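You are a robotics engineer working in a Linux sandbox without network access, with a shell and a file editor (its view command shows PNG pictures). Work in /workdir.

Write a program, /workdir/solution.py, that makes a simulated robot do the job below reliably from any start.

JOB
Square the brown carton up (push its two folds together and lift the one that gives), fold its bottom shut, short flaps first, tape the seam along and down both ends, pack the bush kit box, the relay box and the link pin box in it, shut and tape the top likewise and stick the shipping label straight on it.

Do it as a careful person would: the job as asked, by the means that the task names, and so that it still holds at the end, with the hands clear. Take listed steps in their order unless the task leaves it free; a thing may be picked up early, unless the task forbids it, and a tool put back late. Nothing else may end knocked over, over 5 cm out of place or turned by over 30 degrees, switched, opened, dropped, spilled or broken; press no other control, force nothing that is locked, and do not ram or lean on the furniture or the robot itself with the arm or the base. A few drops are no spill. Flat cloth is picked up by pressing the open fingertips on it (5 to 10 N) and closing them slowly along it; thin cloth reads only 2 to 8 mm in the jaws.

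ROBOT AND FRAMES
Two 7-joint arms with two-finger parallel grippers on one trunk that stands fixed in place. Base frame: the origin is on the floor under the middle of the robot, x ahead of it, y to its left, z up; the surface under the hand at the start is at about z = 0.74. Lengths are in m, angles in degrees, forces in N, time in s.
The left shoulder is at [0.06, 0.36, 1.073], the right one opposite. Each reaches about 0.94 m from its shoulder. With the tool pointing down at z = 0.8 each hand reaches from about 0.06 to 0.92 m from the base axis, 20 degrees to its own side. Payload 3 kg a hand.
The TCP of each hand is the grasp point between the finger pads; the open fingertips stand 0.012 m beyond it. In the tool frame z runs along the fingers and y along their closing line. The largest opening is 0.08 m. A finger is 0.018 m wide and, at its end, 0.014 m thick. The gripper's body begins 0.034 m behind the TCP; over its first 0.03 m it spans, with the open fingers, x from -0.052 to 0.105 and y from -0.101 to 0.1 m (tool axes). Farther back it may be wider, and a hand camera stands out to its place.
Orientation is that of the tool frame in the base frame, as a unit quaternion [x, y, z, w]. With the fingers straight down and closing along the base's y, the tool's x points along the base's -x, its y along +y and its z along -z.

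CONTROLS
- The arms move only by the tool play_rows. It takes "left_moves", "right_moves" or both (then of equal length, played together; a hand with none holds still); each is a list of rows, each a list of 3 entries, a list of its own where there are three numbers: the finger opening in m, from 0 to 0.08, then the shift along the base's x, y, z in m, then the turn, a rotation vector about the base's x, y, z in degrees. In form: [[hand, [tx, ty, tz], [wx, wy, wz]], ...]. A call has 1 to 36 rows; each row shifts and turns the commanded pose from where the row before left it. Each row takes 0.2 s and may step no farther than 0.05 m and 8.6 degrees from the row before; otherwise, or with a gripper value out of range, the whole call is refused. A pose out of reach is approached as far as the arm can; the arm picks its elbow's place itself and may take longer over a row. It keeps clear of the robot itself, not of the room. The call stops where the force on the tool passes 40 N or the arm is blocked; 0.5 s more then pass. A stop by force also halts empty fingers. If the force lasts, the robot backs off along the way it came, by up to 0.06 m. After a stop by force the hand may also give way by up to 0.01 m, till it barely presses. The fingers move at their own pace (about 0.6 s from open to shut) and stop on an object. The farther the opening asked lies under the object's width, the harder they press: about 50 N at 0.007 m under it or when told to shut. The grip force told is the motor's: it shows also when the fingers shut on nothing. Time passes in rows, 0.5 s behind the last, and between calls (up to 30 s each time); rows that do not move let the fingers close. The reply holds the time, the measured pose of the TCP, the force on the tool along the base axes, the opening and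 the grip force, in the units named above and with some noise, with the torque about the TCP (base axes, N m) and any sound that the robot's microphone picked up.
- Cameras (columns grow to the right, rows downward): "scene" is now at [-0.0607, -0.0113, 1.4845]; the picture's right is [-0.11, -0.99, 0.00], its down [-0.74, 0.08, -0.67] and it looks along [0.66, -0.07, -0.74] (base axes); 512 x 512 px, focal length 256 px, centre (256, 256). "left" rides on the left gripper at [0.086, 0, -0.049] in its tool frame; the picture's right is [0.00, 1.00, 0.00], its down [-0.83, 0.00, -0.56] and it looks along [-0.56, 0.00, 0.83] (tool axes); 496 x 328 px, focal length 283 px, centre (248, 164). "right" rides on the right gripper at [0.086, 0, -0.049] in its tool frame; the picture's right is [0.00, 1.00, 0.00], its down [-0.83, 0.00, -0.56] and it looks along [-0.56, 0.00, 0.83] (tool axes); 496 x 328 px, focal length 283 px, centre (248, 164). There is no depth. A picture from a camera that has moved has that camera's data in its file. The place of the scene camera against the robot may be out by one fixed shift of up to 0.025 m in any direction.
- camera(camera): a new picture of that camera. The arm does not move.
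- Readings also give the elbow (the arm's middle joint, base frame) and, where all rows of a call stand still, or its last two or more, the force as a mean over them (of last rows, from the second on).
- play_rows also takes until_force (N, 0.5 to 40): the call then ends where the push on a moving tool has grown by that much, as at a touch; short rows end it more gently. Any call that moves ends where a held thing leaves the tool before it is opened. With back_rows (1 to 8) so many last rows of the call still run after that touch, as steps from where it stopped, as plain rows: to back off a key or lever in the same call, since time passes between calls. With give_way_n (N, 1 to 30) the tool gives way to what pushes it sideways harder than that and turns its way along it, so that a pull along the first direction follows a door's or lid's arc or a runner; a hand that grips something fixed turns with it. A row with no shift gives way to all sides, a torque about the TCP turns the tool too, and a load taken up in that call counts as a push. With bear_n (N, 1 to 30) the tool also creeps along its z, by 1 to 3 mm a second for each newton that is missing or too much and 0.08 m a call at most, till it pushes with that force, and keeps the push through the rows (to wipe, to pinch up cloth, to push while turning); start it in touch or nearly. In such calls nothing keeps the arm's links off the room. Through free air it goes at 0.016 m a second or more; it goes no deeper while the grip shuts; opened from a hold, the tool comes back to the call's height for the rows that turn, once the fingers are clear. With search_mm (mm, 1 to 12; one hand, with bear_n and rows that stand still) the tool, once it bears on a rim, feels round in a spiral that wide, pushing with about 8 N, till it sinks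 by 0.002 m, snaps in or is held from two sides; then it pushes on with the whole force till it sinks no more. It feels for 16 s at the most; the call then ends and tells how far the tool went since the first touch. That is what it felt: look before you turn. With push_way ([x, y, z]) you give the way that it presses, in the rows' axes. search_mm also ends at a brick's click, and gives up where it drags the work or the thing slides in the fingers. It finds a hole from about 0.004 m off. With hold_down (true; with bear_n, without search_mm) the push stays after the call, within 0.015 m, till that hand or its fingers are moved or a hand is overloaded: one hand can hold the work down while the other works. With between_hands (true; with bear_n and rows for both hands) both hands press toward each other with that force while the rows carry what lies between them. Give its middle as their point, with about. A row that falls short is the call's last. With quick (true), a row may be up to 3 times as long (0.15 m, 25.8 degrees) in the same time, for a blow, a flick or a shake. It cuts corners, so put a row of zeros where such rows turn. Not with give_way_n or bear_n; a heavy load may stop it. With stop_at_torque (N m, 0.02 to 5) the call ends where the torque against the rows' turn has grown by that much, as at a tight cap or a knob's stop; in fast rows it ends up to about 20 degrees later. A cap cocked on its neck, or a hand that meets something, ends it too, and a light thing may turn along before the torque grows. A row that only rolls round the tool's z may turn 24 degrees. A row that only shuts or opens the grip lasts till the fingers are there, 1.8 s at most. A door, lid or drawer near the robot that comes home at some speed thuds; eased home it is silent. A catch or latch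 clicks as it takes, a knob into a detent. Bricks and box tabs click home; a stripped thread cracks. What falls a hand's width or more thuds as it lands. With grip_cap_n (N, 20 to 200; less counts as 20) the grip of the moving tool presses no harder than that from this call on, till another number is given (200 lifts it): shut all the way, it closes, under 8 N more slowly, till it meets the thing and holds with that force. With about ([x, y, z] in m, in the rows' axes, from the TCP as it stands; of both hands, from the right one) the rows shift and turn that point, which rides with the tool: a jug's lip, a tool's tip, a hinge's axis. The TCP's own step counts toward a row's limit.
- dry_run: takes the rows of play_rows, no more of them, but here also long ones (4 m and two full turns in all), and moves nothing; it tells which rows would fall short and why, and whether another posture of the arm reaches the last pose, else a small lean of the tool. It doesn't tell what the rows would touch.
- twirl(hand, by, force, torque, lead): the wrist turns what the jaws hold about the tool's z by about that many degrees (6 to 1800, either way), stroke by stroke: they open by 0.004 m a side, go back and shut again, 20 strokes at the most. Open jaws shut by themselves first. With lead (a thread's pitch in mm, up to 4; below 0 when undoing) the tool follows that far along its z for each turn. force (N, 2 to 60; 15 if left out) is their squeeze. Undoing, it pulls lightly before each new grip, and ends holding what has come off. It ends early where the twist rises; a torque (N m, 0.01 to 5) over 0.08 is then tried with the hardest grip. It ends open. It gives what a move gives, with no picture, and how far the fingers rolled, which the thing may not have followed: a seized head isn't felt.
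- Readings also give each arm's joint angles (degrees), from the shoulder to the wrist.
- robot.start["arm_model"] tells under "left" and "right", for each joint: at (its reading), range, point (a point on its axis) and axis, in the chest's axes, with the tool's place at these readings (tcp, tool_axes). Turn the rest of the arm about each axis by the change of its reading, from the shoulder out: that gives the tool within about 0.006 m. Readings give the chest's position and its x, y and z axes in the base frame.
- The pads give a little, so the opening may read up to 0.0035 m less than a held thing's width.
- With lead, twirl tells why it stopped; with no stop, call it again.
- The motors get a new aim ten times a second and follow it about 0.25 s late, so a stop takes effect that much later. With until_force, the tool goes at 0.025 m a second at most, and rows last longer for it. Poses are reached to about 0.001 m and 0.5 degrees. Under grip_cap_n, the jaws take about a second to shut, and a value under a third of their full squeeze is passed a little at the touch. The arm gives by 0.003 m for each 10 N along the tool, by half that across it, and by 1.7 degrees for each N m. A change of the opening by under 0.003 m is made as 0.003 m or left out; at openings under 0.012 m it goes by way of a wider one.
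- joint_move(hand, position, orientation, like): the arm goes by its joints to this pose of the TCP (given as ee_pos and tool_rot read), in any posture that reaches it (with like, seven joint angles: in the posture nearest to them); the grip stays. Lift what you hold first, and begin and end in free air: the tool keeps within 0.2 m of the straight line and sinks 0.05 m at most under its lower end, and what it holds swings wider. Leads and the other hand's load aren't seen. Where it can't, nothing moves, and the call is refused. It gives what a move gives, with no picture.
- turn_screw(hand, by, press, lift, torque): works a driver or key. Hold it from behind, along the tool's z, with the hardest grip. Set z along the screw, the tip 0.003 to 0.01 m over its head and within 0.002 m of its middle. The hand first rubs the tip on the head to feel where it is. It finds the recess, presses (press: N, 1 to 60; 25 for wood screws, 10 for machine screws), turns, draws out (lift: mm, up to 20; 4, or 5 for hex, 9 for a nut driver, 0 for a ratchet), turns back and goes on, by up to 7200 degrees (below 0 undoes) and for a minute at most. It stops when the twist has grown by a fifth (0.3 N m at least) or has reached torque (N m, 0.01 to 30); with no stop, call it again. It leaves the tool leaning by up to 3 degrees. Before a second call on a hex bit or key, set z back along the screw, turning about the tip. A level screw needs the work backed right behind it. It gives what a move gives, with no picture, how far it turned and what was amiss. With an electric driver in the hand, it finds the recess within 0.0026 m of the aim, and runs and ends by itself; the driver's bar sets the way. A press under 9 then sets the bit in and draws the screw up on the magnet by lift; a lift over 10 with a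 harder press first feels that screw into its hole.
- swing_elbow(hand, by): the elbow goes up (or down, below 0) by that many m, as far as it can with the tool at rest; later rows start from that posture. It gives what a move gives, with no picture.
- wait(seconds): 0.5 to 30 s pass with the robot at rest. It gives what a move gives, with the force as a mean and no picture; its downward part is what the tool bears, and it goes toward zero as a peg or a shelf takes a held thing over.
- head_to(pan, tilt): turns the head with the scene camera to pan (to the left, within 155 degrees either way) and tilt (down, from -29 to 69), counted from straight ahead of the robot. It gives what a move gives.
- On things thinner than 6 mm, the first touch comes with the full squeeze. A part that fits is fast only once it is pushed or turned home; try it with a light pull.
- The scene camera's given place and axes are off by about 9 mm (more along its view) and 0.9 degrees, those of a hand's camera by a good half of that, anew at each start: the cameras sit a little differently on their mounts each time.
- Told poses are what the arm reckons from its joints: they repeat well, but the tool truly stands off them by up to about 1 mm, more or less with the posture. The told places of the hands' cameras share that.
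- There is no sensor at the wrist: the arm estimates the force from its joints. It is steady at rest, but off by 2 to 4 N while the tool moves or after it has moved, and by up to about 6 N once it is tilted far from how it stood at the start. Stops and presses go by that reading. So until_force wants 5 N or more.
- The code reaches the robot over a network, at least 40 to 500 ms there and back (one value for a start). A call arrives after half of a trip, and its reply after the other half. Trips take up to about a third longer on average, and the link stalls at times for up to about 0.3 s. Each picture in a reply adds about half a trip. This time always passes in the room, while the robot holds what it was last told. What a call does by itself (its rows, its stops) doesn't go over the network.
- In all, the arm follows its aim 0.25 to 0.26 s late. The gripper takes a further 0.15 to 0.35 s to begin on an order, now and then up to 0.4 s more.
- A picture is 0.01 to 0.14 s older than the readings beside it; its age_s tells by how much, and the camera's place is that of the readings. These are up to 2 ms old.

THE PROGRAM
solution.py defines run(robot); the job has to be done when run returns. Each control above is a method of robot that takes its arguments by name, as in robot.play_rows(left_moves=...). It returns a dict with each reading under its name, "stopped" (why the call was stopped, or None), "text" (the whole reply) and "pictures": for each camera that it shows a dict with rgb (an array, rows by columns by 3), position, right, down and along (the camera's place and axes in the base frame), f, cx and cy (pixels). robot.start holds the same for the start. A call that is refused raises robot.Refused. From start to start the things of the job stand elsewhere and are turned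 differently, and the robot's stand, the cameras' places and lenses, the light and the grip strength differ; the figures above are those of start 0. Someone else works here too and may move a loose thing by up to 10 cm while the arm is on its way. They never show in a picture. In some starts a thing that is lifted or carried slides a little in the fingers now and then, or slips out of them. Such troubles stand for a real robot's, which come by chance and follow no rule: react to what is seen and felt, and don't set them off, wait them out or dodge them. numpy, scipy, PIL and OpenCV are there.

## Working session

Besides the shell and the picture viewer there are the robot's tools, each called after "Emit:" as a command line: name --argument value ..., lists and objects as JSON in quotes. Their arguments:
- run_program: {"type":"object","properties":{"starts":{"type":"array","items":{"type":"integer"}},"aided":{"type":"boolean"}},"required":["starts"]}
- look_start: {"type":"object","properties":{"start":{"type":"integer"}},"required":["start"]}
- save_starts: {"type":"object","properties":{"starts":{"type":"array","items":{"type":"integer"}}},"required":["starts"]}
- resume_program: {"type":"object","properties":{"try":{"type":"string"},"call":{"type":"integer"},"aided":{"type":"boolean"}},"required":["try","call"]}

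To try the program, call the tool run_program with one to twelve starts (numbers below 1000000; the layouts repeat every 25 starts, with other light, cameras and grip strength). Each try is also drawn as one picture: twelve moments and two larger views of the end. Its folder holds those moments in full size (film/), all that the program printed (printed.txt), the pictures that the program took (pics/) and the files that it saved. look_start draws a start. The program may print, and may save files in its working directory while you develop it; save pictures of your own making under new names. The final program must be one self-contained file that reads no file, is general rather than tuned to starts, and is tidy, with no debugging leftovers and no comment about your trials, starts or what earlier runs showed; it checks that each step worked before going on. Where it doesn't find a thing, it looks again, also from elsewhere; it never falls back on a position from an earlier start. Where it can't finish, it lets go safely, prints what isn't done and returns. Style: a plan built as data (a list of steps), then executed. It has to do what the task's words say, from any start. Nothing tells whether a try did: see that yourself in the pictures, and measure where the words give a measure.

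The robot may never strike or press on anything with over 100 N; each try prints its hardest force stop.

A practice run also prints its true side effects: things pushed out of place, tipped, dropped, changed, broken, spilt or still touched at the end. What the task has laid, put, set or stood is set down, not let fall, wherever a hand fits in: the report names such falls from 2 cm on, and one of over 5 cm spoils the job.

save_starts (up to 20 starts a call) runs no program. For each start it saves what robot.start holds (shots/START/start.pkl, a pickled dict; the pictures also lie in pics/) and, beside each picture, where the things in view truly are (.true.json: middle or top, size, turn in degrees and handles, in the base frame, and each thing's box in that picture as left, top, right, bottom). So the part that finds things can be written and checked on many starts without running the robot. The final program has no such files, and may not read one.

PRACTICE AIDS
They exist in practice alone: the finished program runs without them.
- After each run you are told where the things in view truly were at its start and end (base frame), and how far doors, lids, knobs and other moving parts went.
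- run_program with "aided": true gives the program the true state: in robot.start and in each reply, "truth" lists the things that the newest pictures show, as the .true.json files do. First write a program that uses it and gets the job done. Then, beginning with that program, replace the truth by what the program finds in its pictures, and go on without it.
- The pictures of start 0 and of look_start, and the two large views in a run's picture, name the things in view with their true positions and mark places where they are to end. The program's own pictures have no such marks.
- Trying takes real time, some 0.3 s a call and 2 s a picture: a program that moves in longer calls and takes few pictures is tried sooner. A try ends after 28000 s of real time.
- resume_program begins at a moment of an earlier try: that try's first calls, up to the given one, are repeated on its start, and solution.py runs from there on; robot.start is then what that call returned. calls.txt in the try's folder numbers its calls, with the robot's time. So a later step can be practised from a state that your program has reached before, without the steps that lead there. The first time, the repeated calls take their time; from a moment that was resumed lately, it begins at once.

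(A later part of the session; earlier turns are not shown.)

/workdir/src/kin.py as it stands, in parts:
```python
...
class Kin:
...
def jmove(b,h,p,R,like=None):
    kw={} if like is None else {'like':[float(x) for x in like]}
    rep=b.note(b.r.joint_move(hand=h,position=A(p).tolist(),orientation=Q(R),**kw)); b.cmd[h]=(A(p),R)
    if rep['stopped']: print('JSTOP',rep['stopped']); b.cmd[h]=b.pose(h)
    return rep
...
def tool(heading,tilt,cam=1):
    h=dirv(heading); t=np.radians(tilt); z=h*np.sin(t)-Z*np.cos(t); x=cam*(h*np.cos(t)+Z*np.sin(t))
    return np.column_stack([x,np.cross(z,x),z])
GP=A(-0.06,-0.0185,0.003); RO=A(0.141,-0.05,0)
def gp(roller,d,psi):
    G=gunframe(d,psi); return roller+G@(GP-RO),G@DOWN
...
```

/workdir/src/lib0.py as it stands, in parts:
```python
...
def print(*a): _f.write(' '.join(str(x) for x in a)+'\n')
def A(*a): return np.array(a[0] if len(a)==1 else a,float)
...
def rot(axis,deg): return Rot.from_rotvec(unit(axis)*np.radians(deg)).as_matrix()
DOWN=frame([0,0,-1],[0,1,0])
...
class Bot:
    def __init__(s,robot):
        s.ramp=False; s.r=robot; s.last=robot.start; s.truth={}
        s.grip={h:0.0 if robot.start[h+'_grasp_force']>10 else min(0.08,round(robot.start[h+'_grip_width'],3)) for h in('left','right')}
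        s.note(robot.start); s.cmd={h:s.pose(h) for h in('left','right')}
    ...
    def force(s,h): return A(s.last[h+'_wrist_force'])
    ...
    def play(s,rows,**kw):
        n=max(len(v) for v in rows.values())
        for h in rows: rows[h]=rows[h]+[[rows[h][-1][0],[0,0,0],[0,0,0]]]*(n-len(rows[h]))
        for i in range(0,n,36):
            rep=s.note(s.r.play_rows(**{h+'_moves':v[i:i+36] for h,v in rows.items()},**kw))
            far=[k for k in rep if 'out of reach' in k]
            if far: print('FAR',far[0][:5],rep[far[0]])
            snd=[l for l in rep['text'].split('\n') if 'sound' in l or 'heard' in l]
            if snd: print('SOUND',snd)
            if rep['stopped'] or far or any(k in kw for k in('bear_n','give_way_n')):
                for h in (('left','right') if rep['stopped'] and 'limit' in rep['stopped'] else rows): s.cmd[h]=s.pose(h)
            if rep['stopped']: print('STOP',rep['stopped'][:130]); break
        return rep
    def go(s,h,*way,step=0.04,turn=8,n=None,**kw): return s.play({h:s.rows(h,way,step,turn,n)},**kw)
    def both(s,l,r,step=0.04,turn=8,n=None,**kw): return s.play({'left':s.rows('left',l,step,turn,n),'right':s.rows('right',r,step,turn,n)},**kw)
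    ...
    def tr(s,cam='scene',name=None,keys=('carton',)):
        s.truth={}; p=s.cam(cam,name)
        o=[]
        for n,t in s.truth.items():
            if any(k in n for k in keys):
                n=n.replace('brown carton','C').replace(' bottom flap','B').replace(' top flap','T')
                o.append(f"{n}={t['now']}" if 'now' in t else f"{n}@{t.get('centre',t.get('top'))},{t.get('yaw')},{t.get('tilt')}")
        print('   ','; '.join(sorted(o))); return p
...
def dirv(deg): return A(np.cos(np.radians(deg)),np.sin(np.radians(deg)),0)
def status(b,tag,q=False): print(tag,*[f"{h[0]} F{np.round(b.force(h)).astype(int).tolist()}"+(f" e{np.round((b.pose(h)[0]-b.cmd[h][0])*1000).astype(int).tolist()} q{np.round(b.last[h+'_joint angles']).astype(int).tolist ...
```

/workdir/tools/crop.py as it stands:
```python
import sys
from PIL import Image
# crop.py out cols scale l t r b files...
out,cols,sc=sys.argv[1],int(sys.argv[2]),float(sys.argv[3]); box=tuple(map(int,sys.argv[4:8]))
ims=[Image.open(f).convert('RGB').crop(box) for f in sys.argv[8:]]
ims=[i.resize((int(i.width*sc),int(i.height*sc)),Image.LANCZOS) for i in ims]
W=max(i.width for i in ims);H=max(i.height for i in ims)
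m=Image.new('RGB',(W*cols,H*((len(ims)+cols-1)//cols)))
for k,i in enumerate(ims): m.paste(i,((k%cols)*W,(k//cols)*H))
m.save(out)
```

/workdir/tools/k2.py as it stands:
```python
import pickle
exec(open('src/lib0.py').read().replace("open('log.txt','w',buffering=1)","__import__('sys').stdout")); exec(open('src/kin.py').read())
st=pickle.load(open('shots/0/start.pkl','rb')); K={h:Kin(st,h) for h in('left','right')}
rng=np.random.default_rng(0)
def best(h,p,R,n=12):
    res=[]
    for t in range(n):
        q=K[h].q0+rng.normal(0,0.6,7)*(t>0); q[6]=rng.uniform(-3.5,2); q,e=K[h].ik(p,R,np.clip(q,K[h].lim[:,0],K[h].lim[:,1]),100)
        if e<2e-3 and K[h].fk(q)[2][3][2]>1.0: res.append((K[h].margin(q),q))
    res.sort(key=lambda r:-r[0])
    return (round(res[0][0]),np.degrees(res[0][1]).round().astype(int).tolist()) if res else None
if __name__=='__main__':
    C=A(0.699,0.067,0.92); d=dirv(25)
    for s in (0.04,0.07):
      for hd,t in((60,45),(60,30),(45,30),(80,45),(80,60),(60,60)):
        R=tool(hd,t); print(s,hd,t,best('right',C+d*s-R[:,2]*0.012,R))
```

View /workdir/view/a.png

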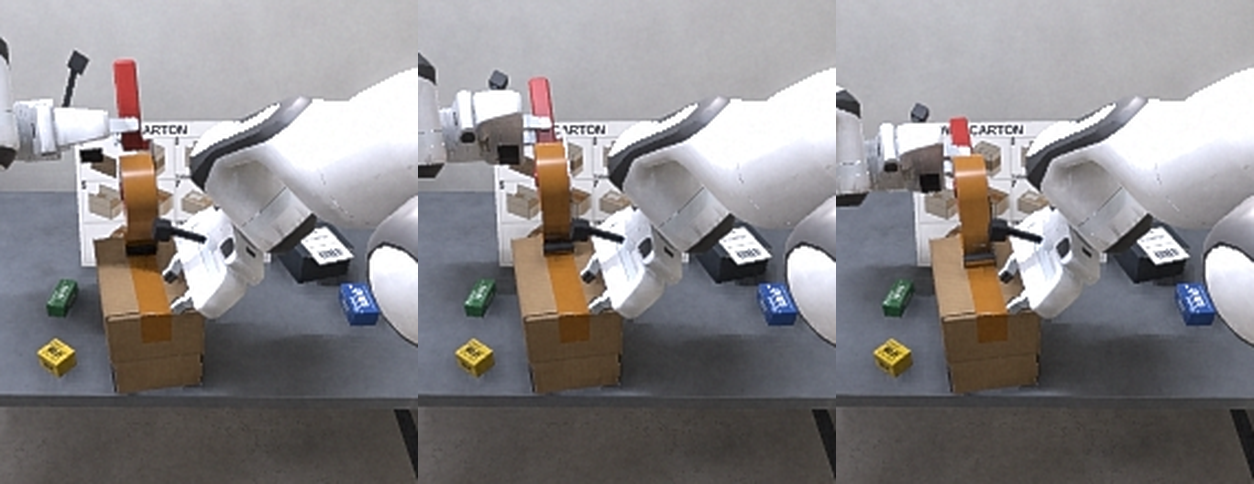

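```bash
cd /workdir; cat > src/ex23.py <<'EOF'
def run(robot):
    b=Bot(robot); K={h:Kin(robot.start,h) for h in('left','right')}
    C=A(0.699,0.067,0.9185); d=dirv(25); n=dirv(115); KB=('back bottom','front bottom','tape','inside')
    b.both([(b.cmd['left'][0]+Z*0.06+n*0.02,None),(b.cmd['left'][0]+Z*0.18+n*0.08,None)],[(b.cmd['right'][0]+Z*0.06-n*0.02,None),(b.cmd['right'][0]+Z*0.18-n*0.08,None)],step=0.02)
    b.tr(name='rel',keys=KB)
    G=rot(Z,-4); c=A(0.818,0.395,0.769); p=c+G@GP; R=G@DOWN
    jmove(b,'left',p+Z*0.25,R,[10.9,-4.3,4.5,124.2,0.4,60.0,15.2])
    b.go('left',(p+Z*0.05,R,0.06)); b.go('left',(p,R),step=0.02); b.go('left',(p,R,0.0),n=5); b.go('left',(p+Z*0.3,R),step=0.03)
    R=tool(25,0); tip=C+d*0.02
    jmove(b,'right',tip+Z*0.12-R[:,2]*0.012,R,[30,46,-4,70,0,70,-160]); status(b,'r',1)
    b.go('right',(tip+Z*0.06-R[:,2]*0.012,R,0.08))
    b.ramp=True
    for h,g in((0.03,0.08),(0.015,0.06),(0.005,0.04),(-0.002,0.03)):
        b.go('right',(tip+Z*h-R[:,2]*0.012,R,g),step=0.005); status(b,'h%g'%h); b.tr(name='h%d'%(h*1000),keys=KB)
    def to(tag,s,h,psi,look=False,**kw):
        b.go('left',gp(C+d*s+Z*h,d,psi),**{'step':0.005,'turn':3,**kw})
        print(tag,'s%.3f h%.3f psi%d'%(s,h,psi),'Fl d%.1f z%.1f Tn%.2f; Fr d%.1f z%.1f'%(b.force('left')@d,b.force('left')[2],A(b.last['left_ft_torque'])@n,b.force('right')@d,b.force('right')[2]),np.round(b.last['left_joint angles']).astype(int).tolist())
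        if look: b.tr(name=tag,keys=KB)
    p2,R2=gp(C-d*0.16+Z*0.05,d,-10); b.go('left',(p2+n*0.15,R2)); status(b,'a',1)
    to('pre',-0.15,-0.055,-10,step=0.04); to('pre',-0.135,-0.055,-10,True); to('in',-0.120,-0.055,-10,True); to('up',-0.120,-0.004,-10)
    for a in (30,60,90):
        t=np.radians(a); to('c%d'%a,-0.113-0.010*np.cos(t),0.0115*np.sin(t),-10)
    to('t1',-0.09,0.010,-10); to('t2',-0.07,0.010,-10,True)
    b.go('right',(b.cmd['right'][0]+Z*0.02,None),step=0.005); b.tr(name='lift',keys=KB)
    b.go('right',(b.cmd['right'][0]+Z*0.03-n*0.2,None)); 
    to('t3',-0.03,0.010,0); to('t4',0.03,0.010,15); to('t5',0.08,0.010,35,True)
    R=tool(115,45); tip=C-n*0.04-d*0.02
    jmove(b,'right',tip+Z*0.1-n*0.1-R[:,2]*0.012,R,[41,44,-23,83,70,66,66])
    b.go('right',(tip+Z*0.03-R[:,2]*0.012,R,0.06)); b.go('right',(tip+Z*0.001-R[:,2]*0.012,R,0.06),step=0.01); status(b,'hold',1)
    to('t6',0.113,0.010,48,True)
    for a in (30,60,90):
        t=np.radians(a); to('c%d'%a,0.113+0.009*np.sin(t),0.010*np.cos(t),48)
    for h in (0.015,0.03,0.05): to('w%d'%(h*1000),0.113+0.007,-h,48,True)
EOF
cat src/lib0.py src/kin.py src/ex23.py > solution.py
```

```text
(no output)
```

Emit:
resume_program --try "027_start0" --call 78 --aided true

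```text
start 0: the program crashed; ended at 113 s after 8 calls; force stops 0; side effects: parcel gun is still touched; picture: runs/032_start0/film.png
truly, at the start (base frame, m): bush kit box middle [0.807, -0.333, 0.758], turned 5.0 degrees; brown carton inside top [0.671, 0.071, 0.818], turned -97.0 degrees; relay box middle [0.65, 0.245, 0.758], turned -128.0 degrees; link pin box middle [0.824, 0.265, 0.755], turned -10.0 degrees; shipping label middle [0.933, -0.275, 0.815], turned -71.0 degrees; brown carton back bottom flap middle [0.609, -0.072, 0.751], turned to 0.0 degrees (shut 90.0, open 0.0); brown carton back wall middle [0.697, -0.083, 0.751], turned to 178.0 degrees (shut 90.0, open 0.0); brown carton left bottom flap middle [0.635, 0.111, 0.748], turned to 0.0 degrees (shut 90.0, open 0.0); brown carton back top flap middle [0.785, -0.094, 0.751], turned to 0.0 degrees (shut 90.0, open 0.0); brown carton front bottom flap middle [0.627, 0.076, 0.742], turned to 0.0 degrees (shut 90.0, open 0.0); brown carton left wall middle [0.719, 0.101, 0.748], turned to 2.0 degrees (shut 90.0, open 0.0); brown carton left top flap middle [0.804, 0.09, 0.748], turned to 0.0 degrees (shut 90.0, open 0.0); brown carton front top flap middle [0.803, 0.055, 0.742], turned to 0.0 degrees (shut 90.0, open 0.0); label feeder middle [0.958, -0.266, 0.777], turned -71.0 degrees; red tape gun middle [0.818, 0.395, 0.769], turned -4.0 degrees
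truly, at the end (base frame, m): brown carton middle [0.668, 0.133, 0.866], turned -155.0 degrees; bush kit box middle [0.807, -0.333, 0.758], turned 5.0 degrees; relay box middle [0.65, 0.245, 0.758], turned -128.0 degrees; link pin box middle [0.824, 0.265, 0.755], turned -10.0 degrees; shipping label middle [0.933, -0.275, 0.815], turned -71.0 degrees; red tape gun middle [0.819, 0.394, 1.069], turned -4.0 degrees; brown carton back bottom flap middle [0.722, 0.017, 0.946], turned to 41.7 degrees (shut 90.0, open 0.0); brown carton front bottom flap middle [0.678, 0.11, 0.946], turned to 41.8 degrees (shut 90.0, open 0.0); brown carton right bottom flap middle [0.633, 0.032, 0.916], turned to 86.1 degrees (shut 90.0, open 0.0); brown carton left bottom flap middle [0.767, 0.094, 0.916], turned to 86.1 degrees (shut 90.0, open 0.0); brown carton back wall middle [0.733, -0.006, 0.866], turned to 90.1 degrees (shut 90.0, open 0.0); brown carton right wall middle [0.599, 0.016, 0.866], turned to 89.9 degrees (shut 90.0, open 0.0); brown carton left wall middle [0.802, 0.111, 0.866], turned to 89.9 degrees (shut 90.0, open 0.0); brown carton right top flap middle [0.599, 0.016, 0.782], turned to 0.0 degrees (shut 90.0, open 0.0); brown carton front top flap middle [0.668, 0.132, 0.778], turned to 1.2 degrees (shut 90.0, open 0.0); carton leaflet middle [1.053, 0.04, 0.873], turned -87.0 degrees
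truly, parts that move: brown carton back bottom flap turns from 90 (shut) to 0 (open) degrees: 0 at the start, 0 to 88.3 on the way, 41.7 at the end; brown carton back wall turns from 90 (shut) to 0 (open) degrees: 178 at the start, 90 to 178 on the way, 90.1 at the end; brown carton left bottom flap turns from 90 (shut) to 0 (open) degrees: 0 at the start, 0 to 86.1 on the way, 86.1 at the end; brown carton back top flap turns from 90 (shut) to 0 (open) degrees: 0 at the start, 0 to 0 on the way, 0 at the end; brown carton front bottom flap turns from 90 (shut) to 0 (open) degrees: 0 at the start, 0 to 88.5 on the way, 41.8 at the end; brown carton left wall turns from 90 (shut) to 0 (open) degrees: 2 at the start, 2 to 89.9 on the way, 89.9 at the end; brown carton left top flap turns from 90 (shut) to 0 (open) degrees: 0 at the start, 0 to 0 on the way, 0 at the end; brown carton front top flap turns from 90 (shut) to 0 (open) degrees: 0 at the start, 0 to 3.2 on the way, 1.2 at the end
Traceback (most recent call last):
  File "solution.py", line 121, in run
    jmove(b,'right',tip+Z*0.12-R[:,2]*0.012,R,[30,46,-4,70,0,70,-160]); status(b,'r',1)
    ~~~~~^^^^^^^^^^^^^^^^^^^^^^^^^^^^^^^^^^^^^^^^^^^^^^^^^^^^^^^^^^^^^
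  File "solution.py", line 99, in jmove
    rep=b.note(b.r.joint_move(hand=h,position=A(p).tolist(),orientation=Q(R),**kw)); b.cmd[h]=(A(p),R)
               ~~~~~~~~~~~~~~^^^^^^^^^^^^^^^^^^^^^^^^^^^^^^^^^^^^^^^^^^^^^^^^^^^^^
Refused: it found no way there; nothing moved
```

```bash
cd /workdir; W=400 tools/L 80 | grep -v SOUND; d=$(ls -d runs/*/ | tail -1); tail -1 $d/calls.txt; python3 tools/crop.py view/a.png 3 2.2 170 110 360 330 $d/t2.png $d/t6.png $d/w50.png
```

```text
/workdir/runs/032_start0/
    C backB=41.7; C frontB=41.8
85 113.2 s play_rowsTraceback (most recent call last):
  File "/workdir/tools/crop.py", line 5, in <module>
    ims=[Image.open(f).convert('RGB').crop(box) for f in sys.argv[8:]]
         ~~~~~~~~~~^^^
    fp = builtins.open(filename, "rb")
FileNotFoundError: [Errno 2] No such file or directory: 'runs/032_start0//t2.png'
```

View /workdir/view/a.png

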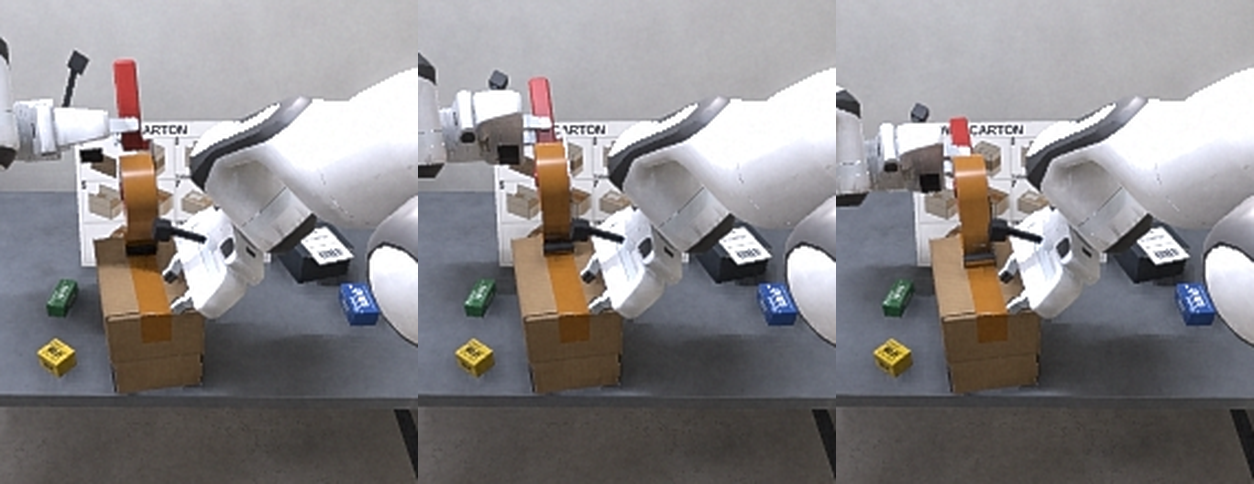

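```bash
cd /workdir; cat > tools/k3.py <<'EOF'
exec(open('tools/k2.py').read().split("if __name__")[0])
C=A(0.699,0.067,0.92); d=dirv(25); n=dirv(115)
for h in (0,0.09):
  R=tool(25,15); print(h,best('right',C+d*0.03+Z*h-R[:,2]*0.012,R))
  R=tool(115,45); print(h,best('right',C-d*0.02-n*(0.04+h)+Z*h-R[:,2]*0.012,R))
  R=tool(100,45); print(h,best('right',C-d*0.02-n*(0.04+h)+Z*h-R[:,2]*0.012,R))
for s,h,psi in((-0.15,-0.055,-10),(0,0.01,0),(0.113,0.01,48),(0.12,-0.05,48),(0.12,-0.05,30)): print(best('left',*gp(C+d*s+Z*h,d,psi)))
EOF
python3 tools/k3.py
```

```text
0 (49, [14, 50, 28, 73, -31, 49, -156])
0 (51, [18, 48, 4, 73, 45, 71, 66])
0 (53, [35, 42, -17, 85, 66, 64, 66])
0.09 (52, [11, 46, 35, 69, -32, 59, -157])
0.09 (53, [19, 46, -11, 63, 51, 88, 66])
0.09 (52, [41, 43, -41, 78, 73, 83, 67])
(23, [18, 0, 15, 142, 141, 58, 13])
(56, [-52, 43, 84, 115, 101, 25, 30])
(5, [-7, 57, 19, 55, 86, 57, 114])
(7, [-6, 64, 19, 50, 86, 58, 112])
(34, [-14, 51, 30, 73, 87, 52, 85])
```

```bash
cd /workdir; python3 - <<'EOF'
s=open('src/ex23.py').read()
i=s.index("    b.both([(b.cmd['left'][0]+Z*0.06"); j=s.index("    R=tool(25,0)")
s=s[:i]+s[j:]
s=s.replace("R=tool(25,0); tip=C+d*0.02","R=tool(25,15); tip=C+d*0.035").replace("tip+Z*0.12-R[:,2]*0.012,R,[30,46,-4,70,0,70,-160]","tip+Z*0.10-R[:,2]*0.012,R,[11,46,35,69,-32,59,-157]")
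s=s.replace("R=tool(115,45); tip=C-n*0.04-d*0.02","R=tool(105,45); tip=C-n*0.045-d*0.02").replace("'t2',-0.07","'t2',-0.075")
open('src/ex23.py','w').write(s)
EOF
cat src/lib0.py src/kin.py src/ex23.py > solution.py
```

```text
(no output)
```

Emit:
resume_program --try "032_start0" --call 85 --aided true

```text
start 0: the program ran to its end; ended at 183 s after 44 calls; force stops 0; side effects: parcel back bottom is still touched; parcel gun is still touched; picture: runs/033_start0/film.png
truly, at the start (base frame, m): bush kit box middle [0.807, -0.333, 0.758], turned 5.0 degrees; brown carton inside top [0.671, 0.071, 0.818], turned -97.0 degrees; relay box middle [0.65, 0.245, 0.758], turned -128.0 degrees; link pin box middle [0.824, 0.265, 0.755], turned -10.0 degrees; shipping label middle [0.933, -0.275, 0.815], turned -71.0 degrees; brown carton back bottom flap middle [0.609, -0.072, 0.751], turned to 0.0 degrees (shut 90.0, open 0.0); brown carton back wall middle [0.697, -0.083, 0.751], turned to 178.0 degrees (shut 90.0, open 0.0); brown carton left bottom flap middle [0.635, 0.111, 0.748], turned to 0.0 degrees (shut 90.0, open 0.0); brown carton back top flap middle [0.785, -0.094, 0.751], turned to 0.0 degrees (shut 90.0, open 0.0); brown carton front bottom flap middle [0.627, 0.076, 0.742], turned to 0.0 degrees (shut 90.0, open 0.0); brown carton left wall middle [0.719, 0.101, 0.748], turned to 2.0 degrees (shut 90.0, open 0.0); brown carton left top flap middle [0.804, 0.09, 0.748], turned to 0.0 degrees (shut 90.0, open 0.0); brown carton front top flap middle [0.803, 0.055, 0.742], turned to 0.0 degrees (shut 90.0, open 0.0); label feeder middle [0.958, -0.266, 0.777], turned -71.0 degrees; red tape gun middle [0.818, 0.395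, 0.769], turned -4.0 degrees
truly, at the end (base frame, m): brown carton middle [0.787, -0.171, 0.866], turned 23.0 degrees; bush kit box middle [0.807, -0.333, 0.758], turned 5.0 degrees; relay box middle [0.65, 0.245, 0.758], turned -128.0 degrees; link pin box middle [0.824, 0.265, 0.755], turned -10.0 degrees; shipping label middle [0.933, -0.275, 0.815], turned -71.0 degrees; brown carton back wall middle [0.727, -0.029, 0.866], turned to 90.1 degrees (shut 90.0, open 0.0); brown carton back bottom flap middle [0.741, -0.062, 0.93], turned to 69.8 degrees (shut 90.0, open 0.0); red tape gun middle [0.876, 0.147, 0.997], turned -155.0 degrees; brown carton left bottom flap middle [0.689, -0.129, 0.914], turned to 88.4 degrees (shut 90.0, open 0.0); brown carton back top flap middle [0.728, -0.033, 0.778], turned to 5.6 degrees (shut 90.0, open 0.0); brown carton front bottom flap middle [0.775, -0.144, 0.942], turned to 49.0 degrees (shut 90.0, open 0.0); brown carton left wall middle [0.654, -0.144, 0.866], turned to 89.9 degrees (shut 90.0, open 0.0); brown carton left top flap middle [0.653, -0.144, 0.781], turned to -1.3 degrees (shut 90.0, open 0.0); carton leaflet middle [1.053, 0.04, 0.873], turned -87.0 degrees; label feeder middle [0.958, -0.266, 0.777], turned -71.0 degrees
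truly, parts that move: brown carton back bottom flap turns from 90 (shut) to 0 (open) degrees: 0 at the start, 0 to 89.9 on the way, 69.8 at the end; brown carton back wall turns from 90 (shut) to 0 (open) degrees: 178 at the start, 90 to 178 on the way, 90.1 at the end; brown carton left bottom flap turns from 90 (shut) to 0 (open) degrees: 0 at the start, 0 to 88.4 on the way, 88.4 at the end; brown carton back top flap turns from 90 (shut) to 0 (open) degrees: 0 at the start, 0 to 5.6 on the way, 5.6 at the end; brown carton front bottom flap turns from 90 (shut) to 0 (open) degrees: 0 at the start, 0 to 89.9 on the way, 49 at the end; brown carton left wall turns from 90 (shut) to 0 (open) degrees: 2 at the start, 2 to 89.9 on the way, 89.9 at the end; brown carton left top flap turns from 90 (shut) to 0 (open) degrees: 0 at the start, -1.3 to 0 on the way, -1.3 at the end; brown carton front top flap turns from 90 (shut) to 0 (open) degrees: 0 at the start, 0 to 3.2 on the way, 0.6 at the end
```

```bash
cd /workdir; W=400 tools/L 80 | grep -v SOUND; d=$(ls -d runs/*/ | tail -1); tail -1 $d/calls.txt; python3 tools/crop.py view/a.png 3 2.2 170 110 360 330 $d/t2.png $d/t6.png $d/w50.png
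```

```text
/workdir/runs/033_start0/
r l F[-1, 0, -5] e[0, 0, 0] q[1, 27, -4, 80, 2, 73, -7]; r F[-2, 0, -1] e[0, 0, 0] q[12, 47, 35, 66, -32, 60, -158];
h0.03 l F[-1, 0, -5] r F[-2, -1, 2]
    C backB=53.4; C frontB=48.9; red tape gun@[0.819, 0.393, 1.069],-4.0,0
h0.015 l F[-1, 0, -5] r F[0, 2, 6]
    C backB=70.3; C frontB=67.6; red tape gun@[0.819, 0.394, 1.069],-4.0,0
h0.005 l F[-1, 0, -5] r F[0, 1, 8]
    C backB=82.0; C frontB=81.3; C inside@[0.699, 0.066, 0.911],-155.0,None; red tape gun@[0.819, 0.393, 1.069],-4.0,0
h-0.002 l F[-1, 0, -5] r F[-2, 0, 8]
    C backB=89.0; C frontB=88.8; C inside@[0.699, 0.065, 0.911],-155.0,None; red tape gun@[0.818, 0.394, 1.069],-4.0,0
a l F[-2, 3, -8] e[0, 1, 0] q[10, -37, 10, 161, 121, 58, 38]; r F[-2, 0, 7] e[0, 1, 4] q[12, 52, 32, 71, -35, 50, -155];
FAR left  row 3 (row 3: the arm would meet the other arm; short by 0.005 m and 0.0 degrees)
pre s-0.150 h-0.055 psi-10 Fl d-0.2 z-5.7 Tn-0.05; Fr d-1.2 z6.5 [12, -15, 17, 151, 134, 59, 23]
FAR left  row 1 (row 1: the arm would meet the other arm; short by 0.004 m and 0.0 degrees)
pre s-0.135 h-0.055 psi-10 Fl d-0.2 z-5.9 Tn-0.08; Fr d-1.2 z6.5 [12, -15, 17, 151, 134, 59, 23]
    C backB=89.9; C frontB=89.9; red tape gun@[0.466, 0.031, 1.036],30.0,89
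FAR left  row 1 (row 1: the arm would meet the other arm; short by 0.005 m and 0.0 degrees)
in s-0.120 h-0.055 psi-10 Fl d-0.3 z-5.9 Tn-0.07; Fr d-1.2 z6.5 [12, -15, 17, 151, 134, 59, 23]
    C backB=89.9; C frontB=89.9; red tape gun@[0.466, 0.031, 1.037],30.0,89
FAR left  row 1 (row 1: the arm would meet the other arm; short by 0.005 m and 0.0 degrees)
up s-0.120 h-0.004 psi-10 Fl d-0.4 z-5.8 Tn-0.07; Fr d-1.3 z6.5 [12, -15, 17, 151, 134, 59, 23]
FAR left  row 1 (row 1: the arm would meet the other arm; short by 0.005 m and 0.0 degrees)
c30 s-0.122 h0.006 psi-10 Fl d-0.3 z-5.9 Tn-0.07; Fr d-1.2 z6.5 [12, -15, 17, 151, 134, 59, 23]
FAR left  row 1 (row 1: the arm would meet the other arm; short by 0.005 m and 0.0 degrees)
c60 s-0.118 h0.010 psi-10 Fl d-0.4 z-5.9 Tn-0.07; Fr d-1.2 z6.4 [12, -15, 17, 151, 134, 59, 23]
FAR left  row 1 (row 1: the arm would meet the other arm; short by 0.005 m and 0.0 degrees)
c90 s-0.113 h0.011 psi-10 Fl d-0.4 z-5.8 Tn-0.06; Fr d-1.2 z6.5 [12, -15, 17, 151, 134, 59, 23]
FAR left  row 1 (row 1: the arm would meet the other arm; short by 0.005 m and 0.0 degrees)
t1 s-0.090 h0.010 psi-10 Fl d-0.3 z-5.8 Tn-0.06; Fr d-1.2 z6.5 [12, -15, 17, 151, 134, 59, 23]
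FAR left  row 1 (row 1: the arm would meet the other arm; short by 0.005 m and 0.0 degrees)
t2 s-0.075 h0.010 psi-10 Fl d-0.4 z-5.8 Tn-0.06; Fr d-1.2 z6.5 [12, -15, 17, 151, 134, 59, 23]
    C backB=89.9; C frontB=89.9; red tape gun@[0.466, 0.031, 1.037],30.0,89
    C backB=75.8; C frontB=74.4; red tape gun@[0.467, 0.031, 1.036],30.0,89
t3 s-0.030 h0.010 psi0 Fl d-0.8 z-8.1 Tn-0.04; Fr d-1.1 z-2.6 [8, 8, 12, 122, 121, 56, 40]
t4 s0.030 h0.010 psi15 Fl d-0.4 z-7.2 Tn-0.14; Fr d-1.7 z-1.8 [4, 21, 9, 104, 111, 58, 63]
t5 s0.080 h0.010 psi35 Fl d-1.0 z-7.4 Tn-0.22; Fr d-1.5 z-1.7 [1, 40, 7, 78, 102, 60, 93]
    C backB=49.1; C frontB=49.7; C inside@[0.776, -0.077, 0.911],-175.0,None; red tape gun@[0.812, 0.117, 1.07],-155.0,90
hold l F[0, 3, -7] e[4, -1, 0] q[1, 40, 7, 78, 102, 60, 93]; r F[-3, -1, 4] e[1, 0, 3] q[36, 45, -21, 81, 66, 70, 64];
t6 s0.113 h0.010 psi48 Fl d-0.2 z-7.0 Tn-0.26; Fr d-2.0 z3.1 [1, 57, 5, 53, 97, 62, 115]
    C backB=69.4; C frontB=49.0; red tape gun@[0.87, 0.144, 1.057],-155.0,90
c30 s0.118 h0.009 psi48 Fl d-0.4 z-6.6 Tn-0.30; Fr d-1.5 z3.3 [1, 59, 5, 50, 96, 62, 116]
c60 s0.121 h0.005 psi48 Fl d-0.1 z-6.5 Tn-0.25; Fr d-1.9 z3.2 [1, 61, 4, 48, 96, 62, 117]
c90 s0.122 h0.000 psi48 Fl d0.2 z-5.8 Tn-0.25; Fr d-1.9 z3.3 [1, 61, 4, 48, 96, 62, 117]
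w15 s0.120 h-0.015 psi48 Fl d-0.3 z-5.6 Tn-0.13; Fr d-1.8 z3.3 [0, 62, 5, 48, 96, 62, 115]
    C backB=69.8; C frontB=49.0; red tape gun@[0.877, 0.147, 1.032],-155.0,90
w30 s0.120 h-0.030 psi48 Fl d0.2 z-6.3 Tn-0.18; Fr d-1.9 z3.3 [0, 63, 5, 48, 96, 62, 114]
    C backB=69.8; C frontB=49.0; red tape gun@[0.877, 0.147, 1.017],-155.0,90
w50 s0.120 h-0.050 psi48 Fl d1.2 z-6.6 Tn-0.26; Fr d-1.3 z3.2 [0, 65, 6, 48, 97, 62, 113]
    C backB=69.8; C frontB=49.0; red tape gun@[0.876, 0.147, 0.997],-155.0,90
129 182.9 s camera
```

```bash
cd /workdir; sed -n 84,97p runs/033_start0/calls.txt; python3 - <<'EOF'
s=open('src/ex23.py').read()
i=s.index("    R=tool(25,15)"); j=s.index("    def to(")
s=s[:i]+'''    b.grip['right']=0.03; b.ramp=True; tip=C+d*0.035
    def hp(hd,t,h): R=tool(hd,t); return tip+Z*(h+0.007*np.sin(np.radians(t)))-R[:,2]*0.012,R,0.03
    b.go('right',hp(45,25,-0.003),hp(65,35,-0.003),hp(85,45,-0.003),turn=4); status(b,'lean',1); b.tr(name='lean',keys=KB)
'''+s[j:]
s=s.replace("    b.go('right',(b.cmd['right'][0]+Z*0.03-n*0.2,None)); ","    b.go('right',(b.cmd['right'][0]+Z*0.01-n*0.12,tool(105,45)))")
s=s.replace("    jmove(b,'right',tip+Z*0.1-n*0.1-R[:,2]*0.012,R,[41,44,-23,83,70,66,66])\n","")
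open('src/ex24.py','w').write(s)
EOF
python3 - <<'EOF'
s=open('/workdir/src/lib0.py').read()
s=s.replace("if far: print('FAR',far[0][:5],rep[far[0]])","if far:\n                print('FAR',far[0][:5],rep[far[0]])\n                if s.strict: raise SystemExit")
s=s.replace("s.ramp=False;","s.ramp=False; s.strict=True;")
open('/workdir/src/lib0.py','w').write(s)
EOF
cat src/lib0.py src/kin.py src/ex24.py > solution.py
```

```text
84 110.3 s play_rows
85 113.2 s play_rows
86 118.8 s joint_move
87 119.9 s play_rows
88 121.7 s play_rows
89 121.9 s camera
90 123.5 s play_rows
91 123.6 s camera
92 125.1 s play_rows
93 125.2 s camera
94 126.4 s play_rows
95 126.5 s camera
96 130.9 s play_rows
97 132.2 s play_rows
```

Emit:
resume_program --try "033_start0" --call 95 --aided true

```text
start 0: the program ran to its end; ended at 131 s after 1 calls; force stops 0; side effects: parcel back bottom is still touched; parcel front bottom is still touched; parcel gun is still touched; picture: runs/034_start0/film.png
truly, at the start (base frame, m): bush kit box middle [0.807, -0.333, 0.758], turned 5.0 degrees; brown carton inside top [0.671, 0.071, 0.818], turned -97.0 degrees; relay box middle [0.65, 0.245, 0.758], turned -128.0 degrees; link pin box middle [0.824, 0.265, 0.755], turned -10.0 degrees; shipping label middle [0.933, -0.275, 0.815], turned -71.0 degrees; brown carton back bottom flap middle [0.609, -0.072, 0.751], turned to 0.0 degrees (shut 90.0, open 0.0); brown carton back wall middle [0.697, -0.083, 0.751], turned to 178.0 degrees (shut 90.0, open 0.0); brown carton left bottom flap middle [0.635, 0.111, 0.748], turned to 0.0 degrees (shut 90.0, open 0.0); brown carton back top flap middle [0.785, -0.094, 0.751], turned to 0.0 degrees (shut 90.0, open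 0.0); brown carton front bottom flap middle [0.627, 0.076, 0.742], turned to 0.0 degrees (shut 90.0, open 0.0); brown carton left wall middle [0.719, 0.101, 0.748], turned to 2.0 degrees (shut 90.0, open 0.0); brown carton left top flap middle [0.804, 0.09, 0.748], turned to 0.0 degrees (shut 90.0, open 0.0); brown carton front top flap middle [0.803, 0.055, 0.742], turned to 0.0 degrees (shut 90.0, open 0.0); label feeder middle [0.958, -0.266, 0.777], turned -71.0 degrees; red tape gun middle [0.818, 0.395, 0.769], turned -4.0 degrees
truly, at the end (base frame, m): brown carton middle [0.667, 0.128, 0.866], turned -155.0 degrees; bush kit box middle [0.807, -0.333, 0.758], turned 5.0 degrees; brown carton inside top [0.699, 0.058, 0.911], turned -155.0 degrees; relay box middle [0.65, 0.245, 0.758], turned -128.0 degrees; link pin box middle [0.824, 0.265, 0.755], turned -10.0 degrees; shipping label middle [0.933, -0.275, 0.815], turned -71.0 degrees; brown carton left bottom flap middle [0.77, 0.09, 0.913], turned to 90.0 degrees (shut 90.0, open 0.0); brown carton front bottom flap middle [0.683, 0.093, 0.917], turned to 90.3 degrees (shut 90.0, open 0.0); brown carton back bottom flap middle [0.722, 0.026, 0.917], turned to 90.3 degrees (shut 90.0, open 0.0); red tape gun middle [0.818, 0.394, 1.069], turned -4.0 degrees; brown carton right bottom flap middle [0.635, 0.03, 0.913], turned to 90.0 degrees (shut 90.0, open 0.0); brown carton left wall middle [0.803, 0.108, 0.866], turned to 92.4 degrees (shut 90.0, open 0.0); brown carton right wall middle [0.601, 0.012, 0.866], turned to 92.4 degrees (shut 90.0, open 0.0); brown carton front top flap middle [0.666, 0.129, 0.778], turned to -2.4 degrees (shut 90.0, open 0.0); brown carton right top flap middle [0.601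, 0.012, 0.781], turned to 0.0 degrees (shut 90.0, open 0.0); carton leaflet middle [1.053, 0.04, 0.873], turned -87.0 degrees
truly, parts that move: brown carton back bottom flap turns from 90 (shut) to 0 (open) degrees: 0 at the start, 0 to 90.3 on the way, 90.3 at the end; brown carton back wall turns from 90 (shut) to 0 (open) degrees: 178 at the start, 90.1 to 178 on the way, 90.1 at the end; brown carton left bottom flap turns from 90 (shut) to 0 (open) degrees: 0 at the start, 0 to 90 on the way, 90 at the end; brown carton back top flap turns from 90 (shut) to 0 (open) degrees: 0 at the start, 0 to 0 on the way, 0 at the end; brown carton front bottom flap turns from 90 (shut) to 0 (open) degrees: 0 at the start, 0 to 90.3 on the way, 90.3 at the end; brown carton left wall turns from 90 (shut) to 0 (open) degrees: 2 at the start, 2 to 92.4 on the way, 92.4 at the end; brown carton left top flap turns from 90 (shut) to 0 (open) degrees: 0 at the start, 0 to 0 on the way, 0 at the end; brown carton front top flap turns from 90 (shut) to 0 (open) degrees: 0 at the start, -2.4 to 1.5 on the way, -2.4 at the end
```

```bash
cd /workdir; W=400 tools/L 80 | sed 's/; red tape.*//' | awk '/^SOUND/{printf "(%s) ",$0; next}1' | sed "s/SOUND \['heard: //; s/'\]//"; d=$(ls -d runs/*/ | tail -1); tail -1 $d/calls.txt; python3 tools/crop.py view/a.png 3 2.2 170 110 360 330 $d/t2.png $d/t6.png $d/w50.png
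```

```text
/workdir/runs/034_start0/
FAR right row 18 (row 18: joint 2, 7 at its end (1 is at the shoulder); short by 0.001 m and 4.0 degrees)
96 131.0 s play_rowsTraceback (most recent call last):
  File "/workdir/tools/crop.py", line 5, in <module>
    ims=[Image.open(f).convert('RGB').crop(box) for f in sys.argv[8:]]
         ~~~~~~~~~~^^^
    fp = builtins.open(filename, "rb")
FileNotFoundError: [Errno 2] No such file or directory: 'runs/034_start0//t2.png'
```

```bash
cd /workdir; python3 - <<'EOF'
s=open('src/ex24.py').read()
i=s.index("    b.grip['right']=0.03"); j=s.index("    def to(")
s=s[:i]+'''    def hp(a,up=0,dl=0):
        t=np.radians(a); R=tool(115-dl,45); f=C+d*0.02+n*(0.076-0.066*np.sin(t))+Z*(0.066*np.cos(t)+up)
        return f+dirv(25-dl)*0.032-R[:,2]*0.012+R[:,0]*0.009,R,0.05
    p,R,g=hp(42,0.04); jmove(b,'right',p,R,[18,48,4,73,45,71,66]); status(b,'r',1)
    for a,up,dl in((42,0.004,0),(55,0,0),(68,0,0),(80,0,8),(90,-0.004,22)):
        b.go('right',hp(a,up,dl),step=0.005,turn=3); status(b,'a%d'%a); b.tr(name='a%d'%a,keys=KB+('left wall',))
'''+s[j:]
s=s.replace("b.cmd['right'][0]+Z*0.01-n*0.12","b.cmd['right'][0]+Z*0.01-n*0.10")
open('src/ex24.py','w').write(s)
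EOF
cat > tools/M <<'EOF'
#!/bin/bash
W=400 /workdir/tools/L ${1:-80} | sed 's/; red tape.*//' | awk '/^SOUND/{printf "(%s) ",$0; next}1' | sed "s/SOUND \['heard: //g; s/'\]//g"; d=$(ls -d /workdir/runs/*/ | tail -1); tail -1 $d/calls.txt
EOF
chmod +x tools/M; cat src/lib0.py src/kin.py src/ex24.py > solution.py
```

```text
(no output)
```

Emit:
resume_program --try "032_start0" --call 85 --aided true

```text
start 0: the program crashed; ended at 113 s after 1 calls; force stops 0; side effects: parcel gun is still touched; picture: runs/035_start0/film.png
truly, at the start (base frame, m): bush kit box middle [0.807, -0.333, 0.758], turned 5.0 degrees; brown carton inside top [0.671, 0.071, 0.818], turned -97.0 degrees; relay box middle [0.65, 0.245, 0.758], turned -128.0 degrees; link pin box middle [0.824, 0.265, 0.755], turned -10.0 degrees; shipping label middle [0.933, -0.275, 0.815], turned -71.0 degrees; brown carton back bottom flap middle [0.609, -0.072, 0.751], turned to 0.0 degrees (shut 90.0, open 0.0); brown carton back wall middle [0.697, -0.083, 0.751], turned to 178.0 degrees (shut 90.0, open 0.0); brown carton left bottom flap middle [0.635, 0.111, 0.748], turned to 0.0 degrees (shut 90.0, open 0.0); brown carton back top flap middle [0.785, -0.094, 0.751], turned to 0.0 degrees (shut 90.0, open 0.0); brown carton front bottom flap middle [0.627, 0.076, 0.742], turned to 0.0 degrees (shut 90.0, open 0.0); brown carton left wall middle [0.719, 0.101, 0.748], turned to 2.0 degrees (shut 90.0, open 0.0); brown carton left top flap middle [0.804, 0.09, 0.748], turned to 0.0 degrees (shut 90.0, open 0.0); brown carton front top flap middle [0.803, 0.055, 0.742], turned to 0.0 degrees (shut 90.0, open 0.0); label feeder middle [0.958, -0.266, 0.777], turned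 -71.0 degrees; red tape gun middle [0.818, 0.395, 0.769], turned -4.0 degrees
truly, at the end (base frame, m): brown carton middle [0.668, 0.133, 0.866], turned -155.0 degrees; bush kit box middle [0.807, -0.333, 0.758], turned 5.0 degrees; relay box middle [0.65, 0.245, 0.758], turned -128.0 degrees; link pin box middle [0.824, 0.265, 0.755], turned -10.0 degrees; shipping label middle [0.933, -0.275, 0.815], turned -71.0 degrees; red tape gun middle [0.819, 0.394, 1.069], turned -4.0 degrees; brown carton back bottom flap middle [0.722, 0.017, 0.946], turned to 41.7 degrees (shut 90.0, open 0.0); brown carton front bottom flap middle [0.678, 0.11, 0.946], turned to 41.8 degrees (shut 90.0, open 0.0); brown carton right bottom flap middle [0.633, 0.032, 0.916], turned to 86.1 degrees (shut 90.0, open 0.0); brown carton left bottom flap middle [0.767, 0.094, 0.916], turned to 86.1 degrees (shut 90.0, open 0.0); brown carton back wall middle [0.733, -0.006, 0.866], turned to 90.1 degrees (shut 90.0, open 0.0); brown carton right wall middle [0.599, 0.016, 0.866], turned to 89.9 degrees (shut 90.0, open 0.0); brown carton left wall middle [0.802, 0.111, 0.866], turned to 89.9 degrees (shut 90.0, open 0.0); brown carton right top flap middle [0.599, 0.016, 0.782], turned to 0.0 degrees (shut 90.0, open 0.0); brown carton front top flap middle [0.668, 0.132, 0.778], turned to 1.2 degrees (shut 90.0, open 0.0); carton leaflet middle [1.053, 0.04, 0.873], turned -87.0 degrees
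truly, parts that move: brown carton back bottom flap turns from 90 (shut) to 0 (open) degrees: 0 at the start, 0 to 41.7 on the way, 41.7 at the end; brown carton back wall turns from 90 (shut) to 0 (open) degrees: 178 at the start, 90.1 to 178 on the way, 90.1 at the end; brown carton left bottom flap turns from 90 (shut) to 0 (open) degrees: 0 at the start, 0 to 86.1 on the way, 86.1 at the end; brown carton back top flap turns from 90 (shut) to 0 (open) degrees: 0 at the start, 0 to 0 on the way, 0 at the end; brown carton front bottom flap turns from 90 (shut) to 0 (open) degrees: 0 at the start, 0 to 41.8 on the way, 41.8 at the end; brown carton left wall turns from 90 (shut) to 0 (open) degrees: 2 at the start, 2 to 89.9 on the way, 89.9 at the end; brown carton left top flap turns from 90 (shut) to 0 (open) degrees: 0 at the start, 0 to 0 on the way, 0 at the end; brown carton front top flap turns from 90 (shut) to 0 (open) degrees: 0 at the start, 0 to 1.2 on the way, 1.2 at the end
Traceback (most recent call last):
  File "solution.py", line 120, in run
    p,R,g=hp(42,0.04); jmove(b,'right',p,R,[18,48,4,73,45,71,66]); status(b,'r',1)
                       ~~~~~^^^^^^^^^^^^^^^^^^^^^^^^^^^^^^^^^^^^^
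  File "solution.py", line 101, in jmove
    rep=b.note(b.r.joint_move(hand=h,position=A(p).tolist(),orientation=Q(R),**kw)); b.cmd[h]=(A(p),R)
               ~~~~~~~~~~~~~~^^^^^^^^^^^^^^^^^^^^^^^^^^^^^^^^^^^^^^^^^^^^^^^^^^^^^
Refused: it found no way there; nothing moved
```

```bash
cd /workdir; tools/M; d=$(ls -d runs/*/ | tail -1); python3 tools/crop.py view/a.png 3 2.2 170 110 360 330 $d/t2.png $d/t6.png $d/w50.png
```

```text
/workdir/runs/035_start0/
85 113.2 s play_rowsTraceback (most recent call last):
  File "/workdir/tools/crop.py", line 5, in <module>
    ims=[Image.open(f).convert('RGB').crop(box) for f in sys.argv[8:]]
         ~~~~~~~~~~^^^
    fp = builtins.open(filename, "rb")
FileNotFoundError: [Errno 2] No such file or directory: 'runs/035_start0//t2.png'
```

```bash
cd /workdir; python3 - <<'EOF'
import pickle,numpy as np
st=pickle.load(open('shots/0/start.pkl','rb'))
m=st['arm_model']['left']; print({k:np.round(v,3).tolist() for k,v in m.items()})
print([k for k in st])
for i in range(25):
    st=pickle.load(open(f'shots/{i}/start.pkl','rb')); import json
    T={t['name']:t for t in json.load(open(f'shots/{i}/pics/000_scene.true.json'))['things']}
    f=lambda n:'(%.2f,%5.2f,%4d)'%(*T[n]['centre'][:2],T[n]['yaw']) if n in T else '(      ?       )'
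    c=T.get('brown carton inside'); u=np.array([np.cos(np.radians(c['yaw'])),np.sin(np.radians(c['yaw']))])
    fb=[t for n,t in T.items() if 'left wall' in n][0]; mid=np.array(fb['centre'][:2])+u*0.11
    print(i,'flat(%.2f,%5.2f,%4d)'%(*mid,c['yaw']),'bush',f('bush kit box'),'relay',f('relay box'),'link',f('link pin box'),'gun',f('red tape gun'),'feed',f('label feeder'),np.round(st['chest position'],3).tolist()[2])
EOF
```

```text
Traceback (most recent call last):
  File "<stdin>", line 3, in <module>
numpy._core._exceptions._UFuncOutputCastingError: Cannot cast ufunc 'multiply' output from dtype('float64') to dtype('bool') with casting rule 'same_kind'
```

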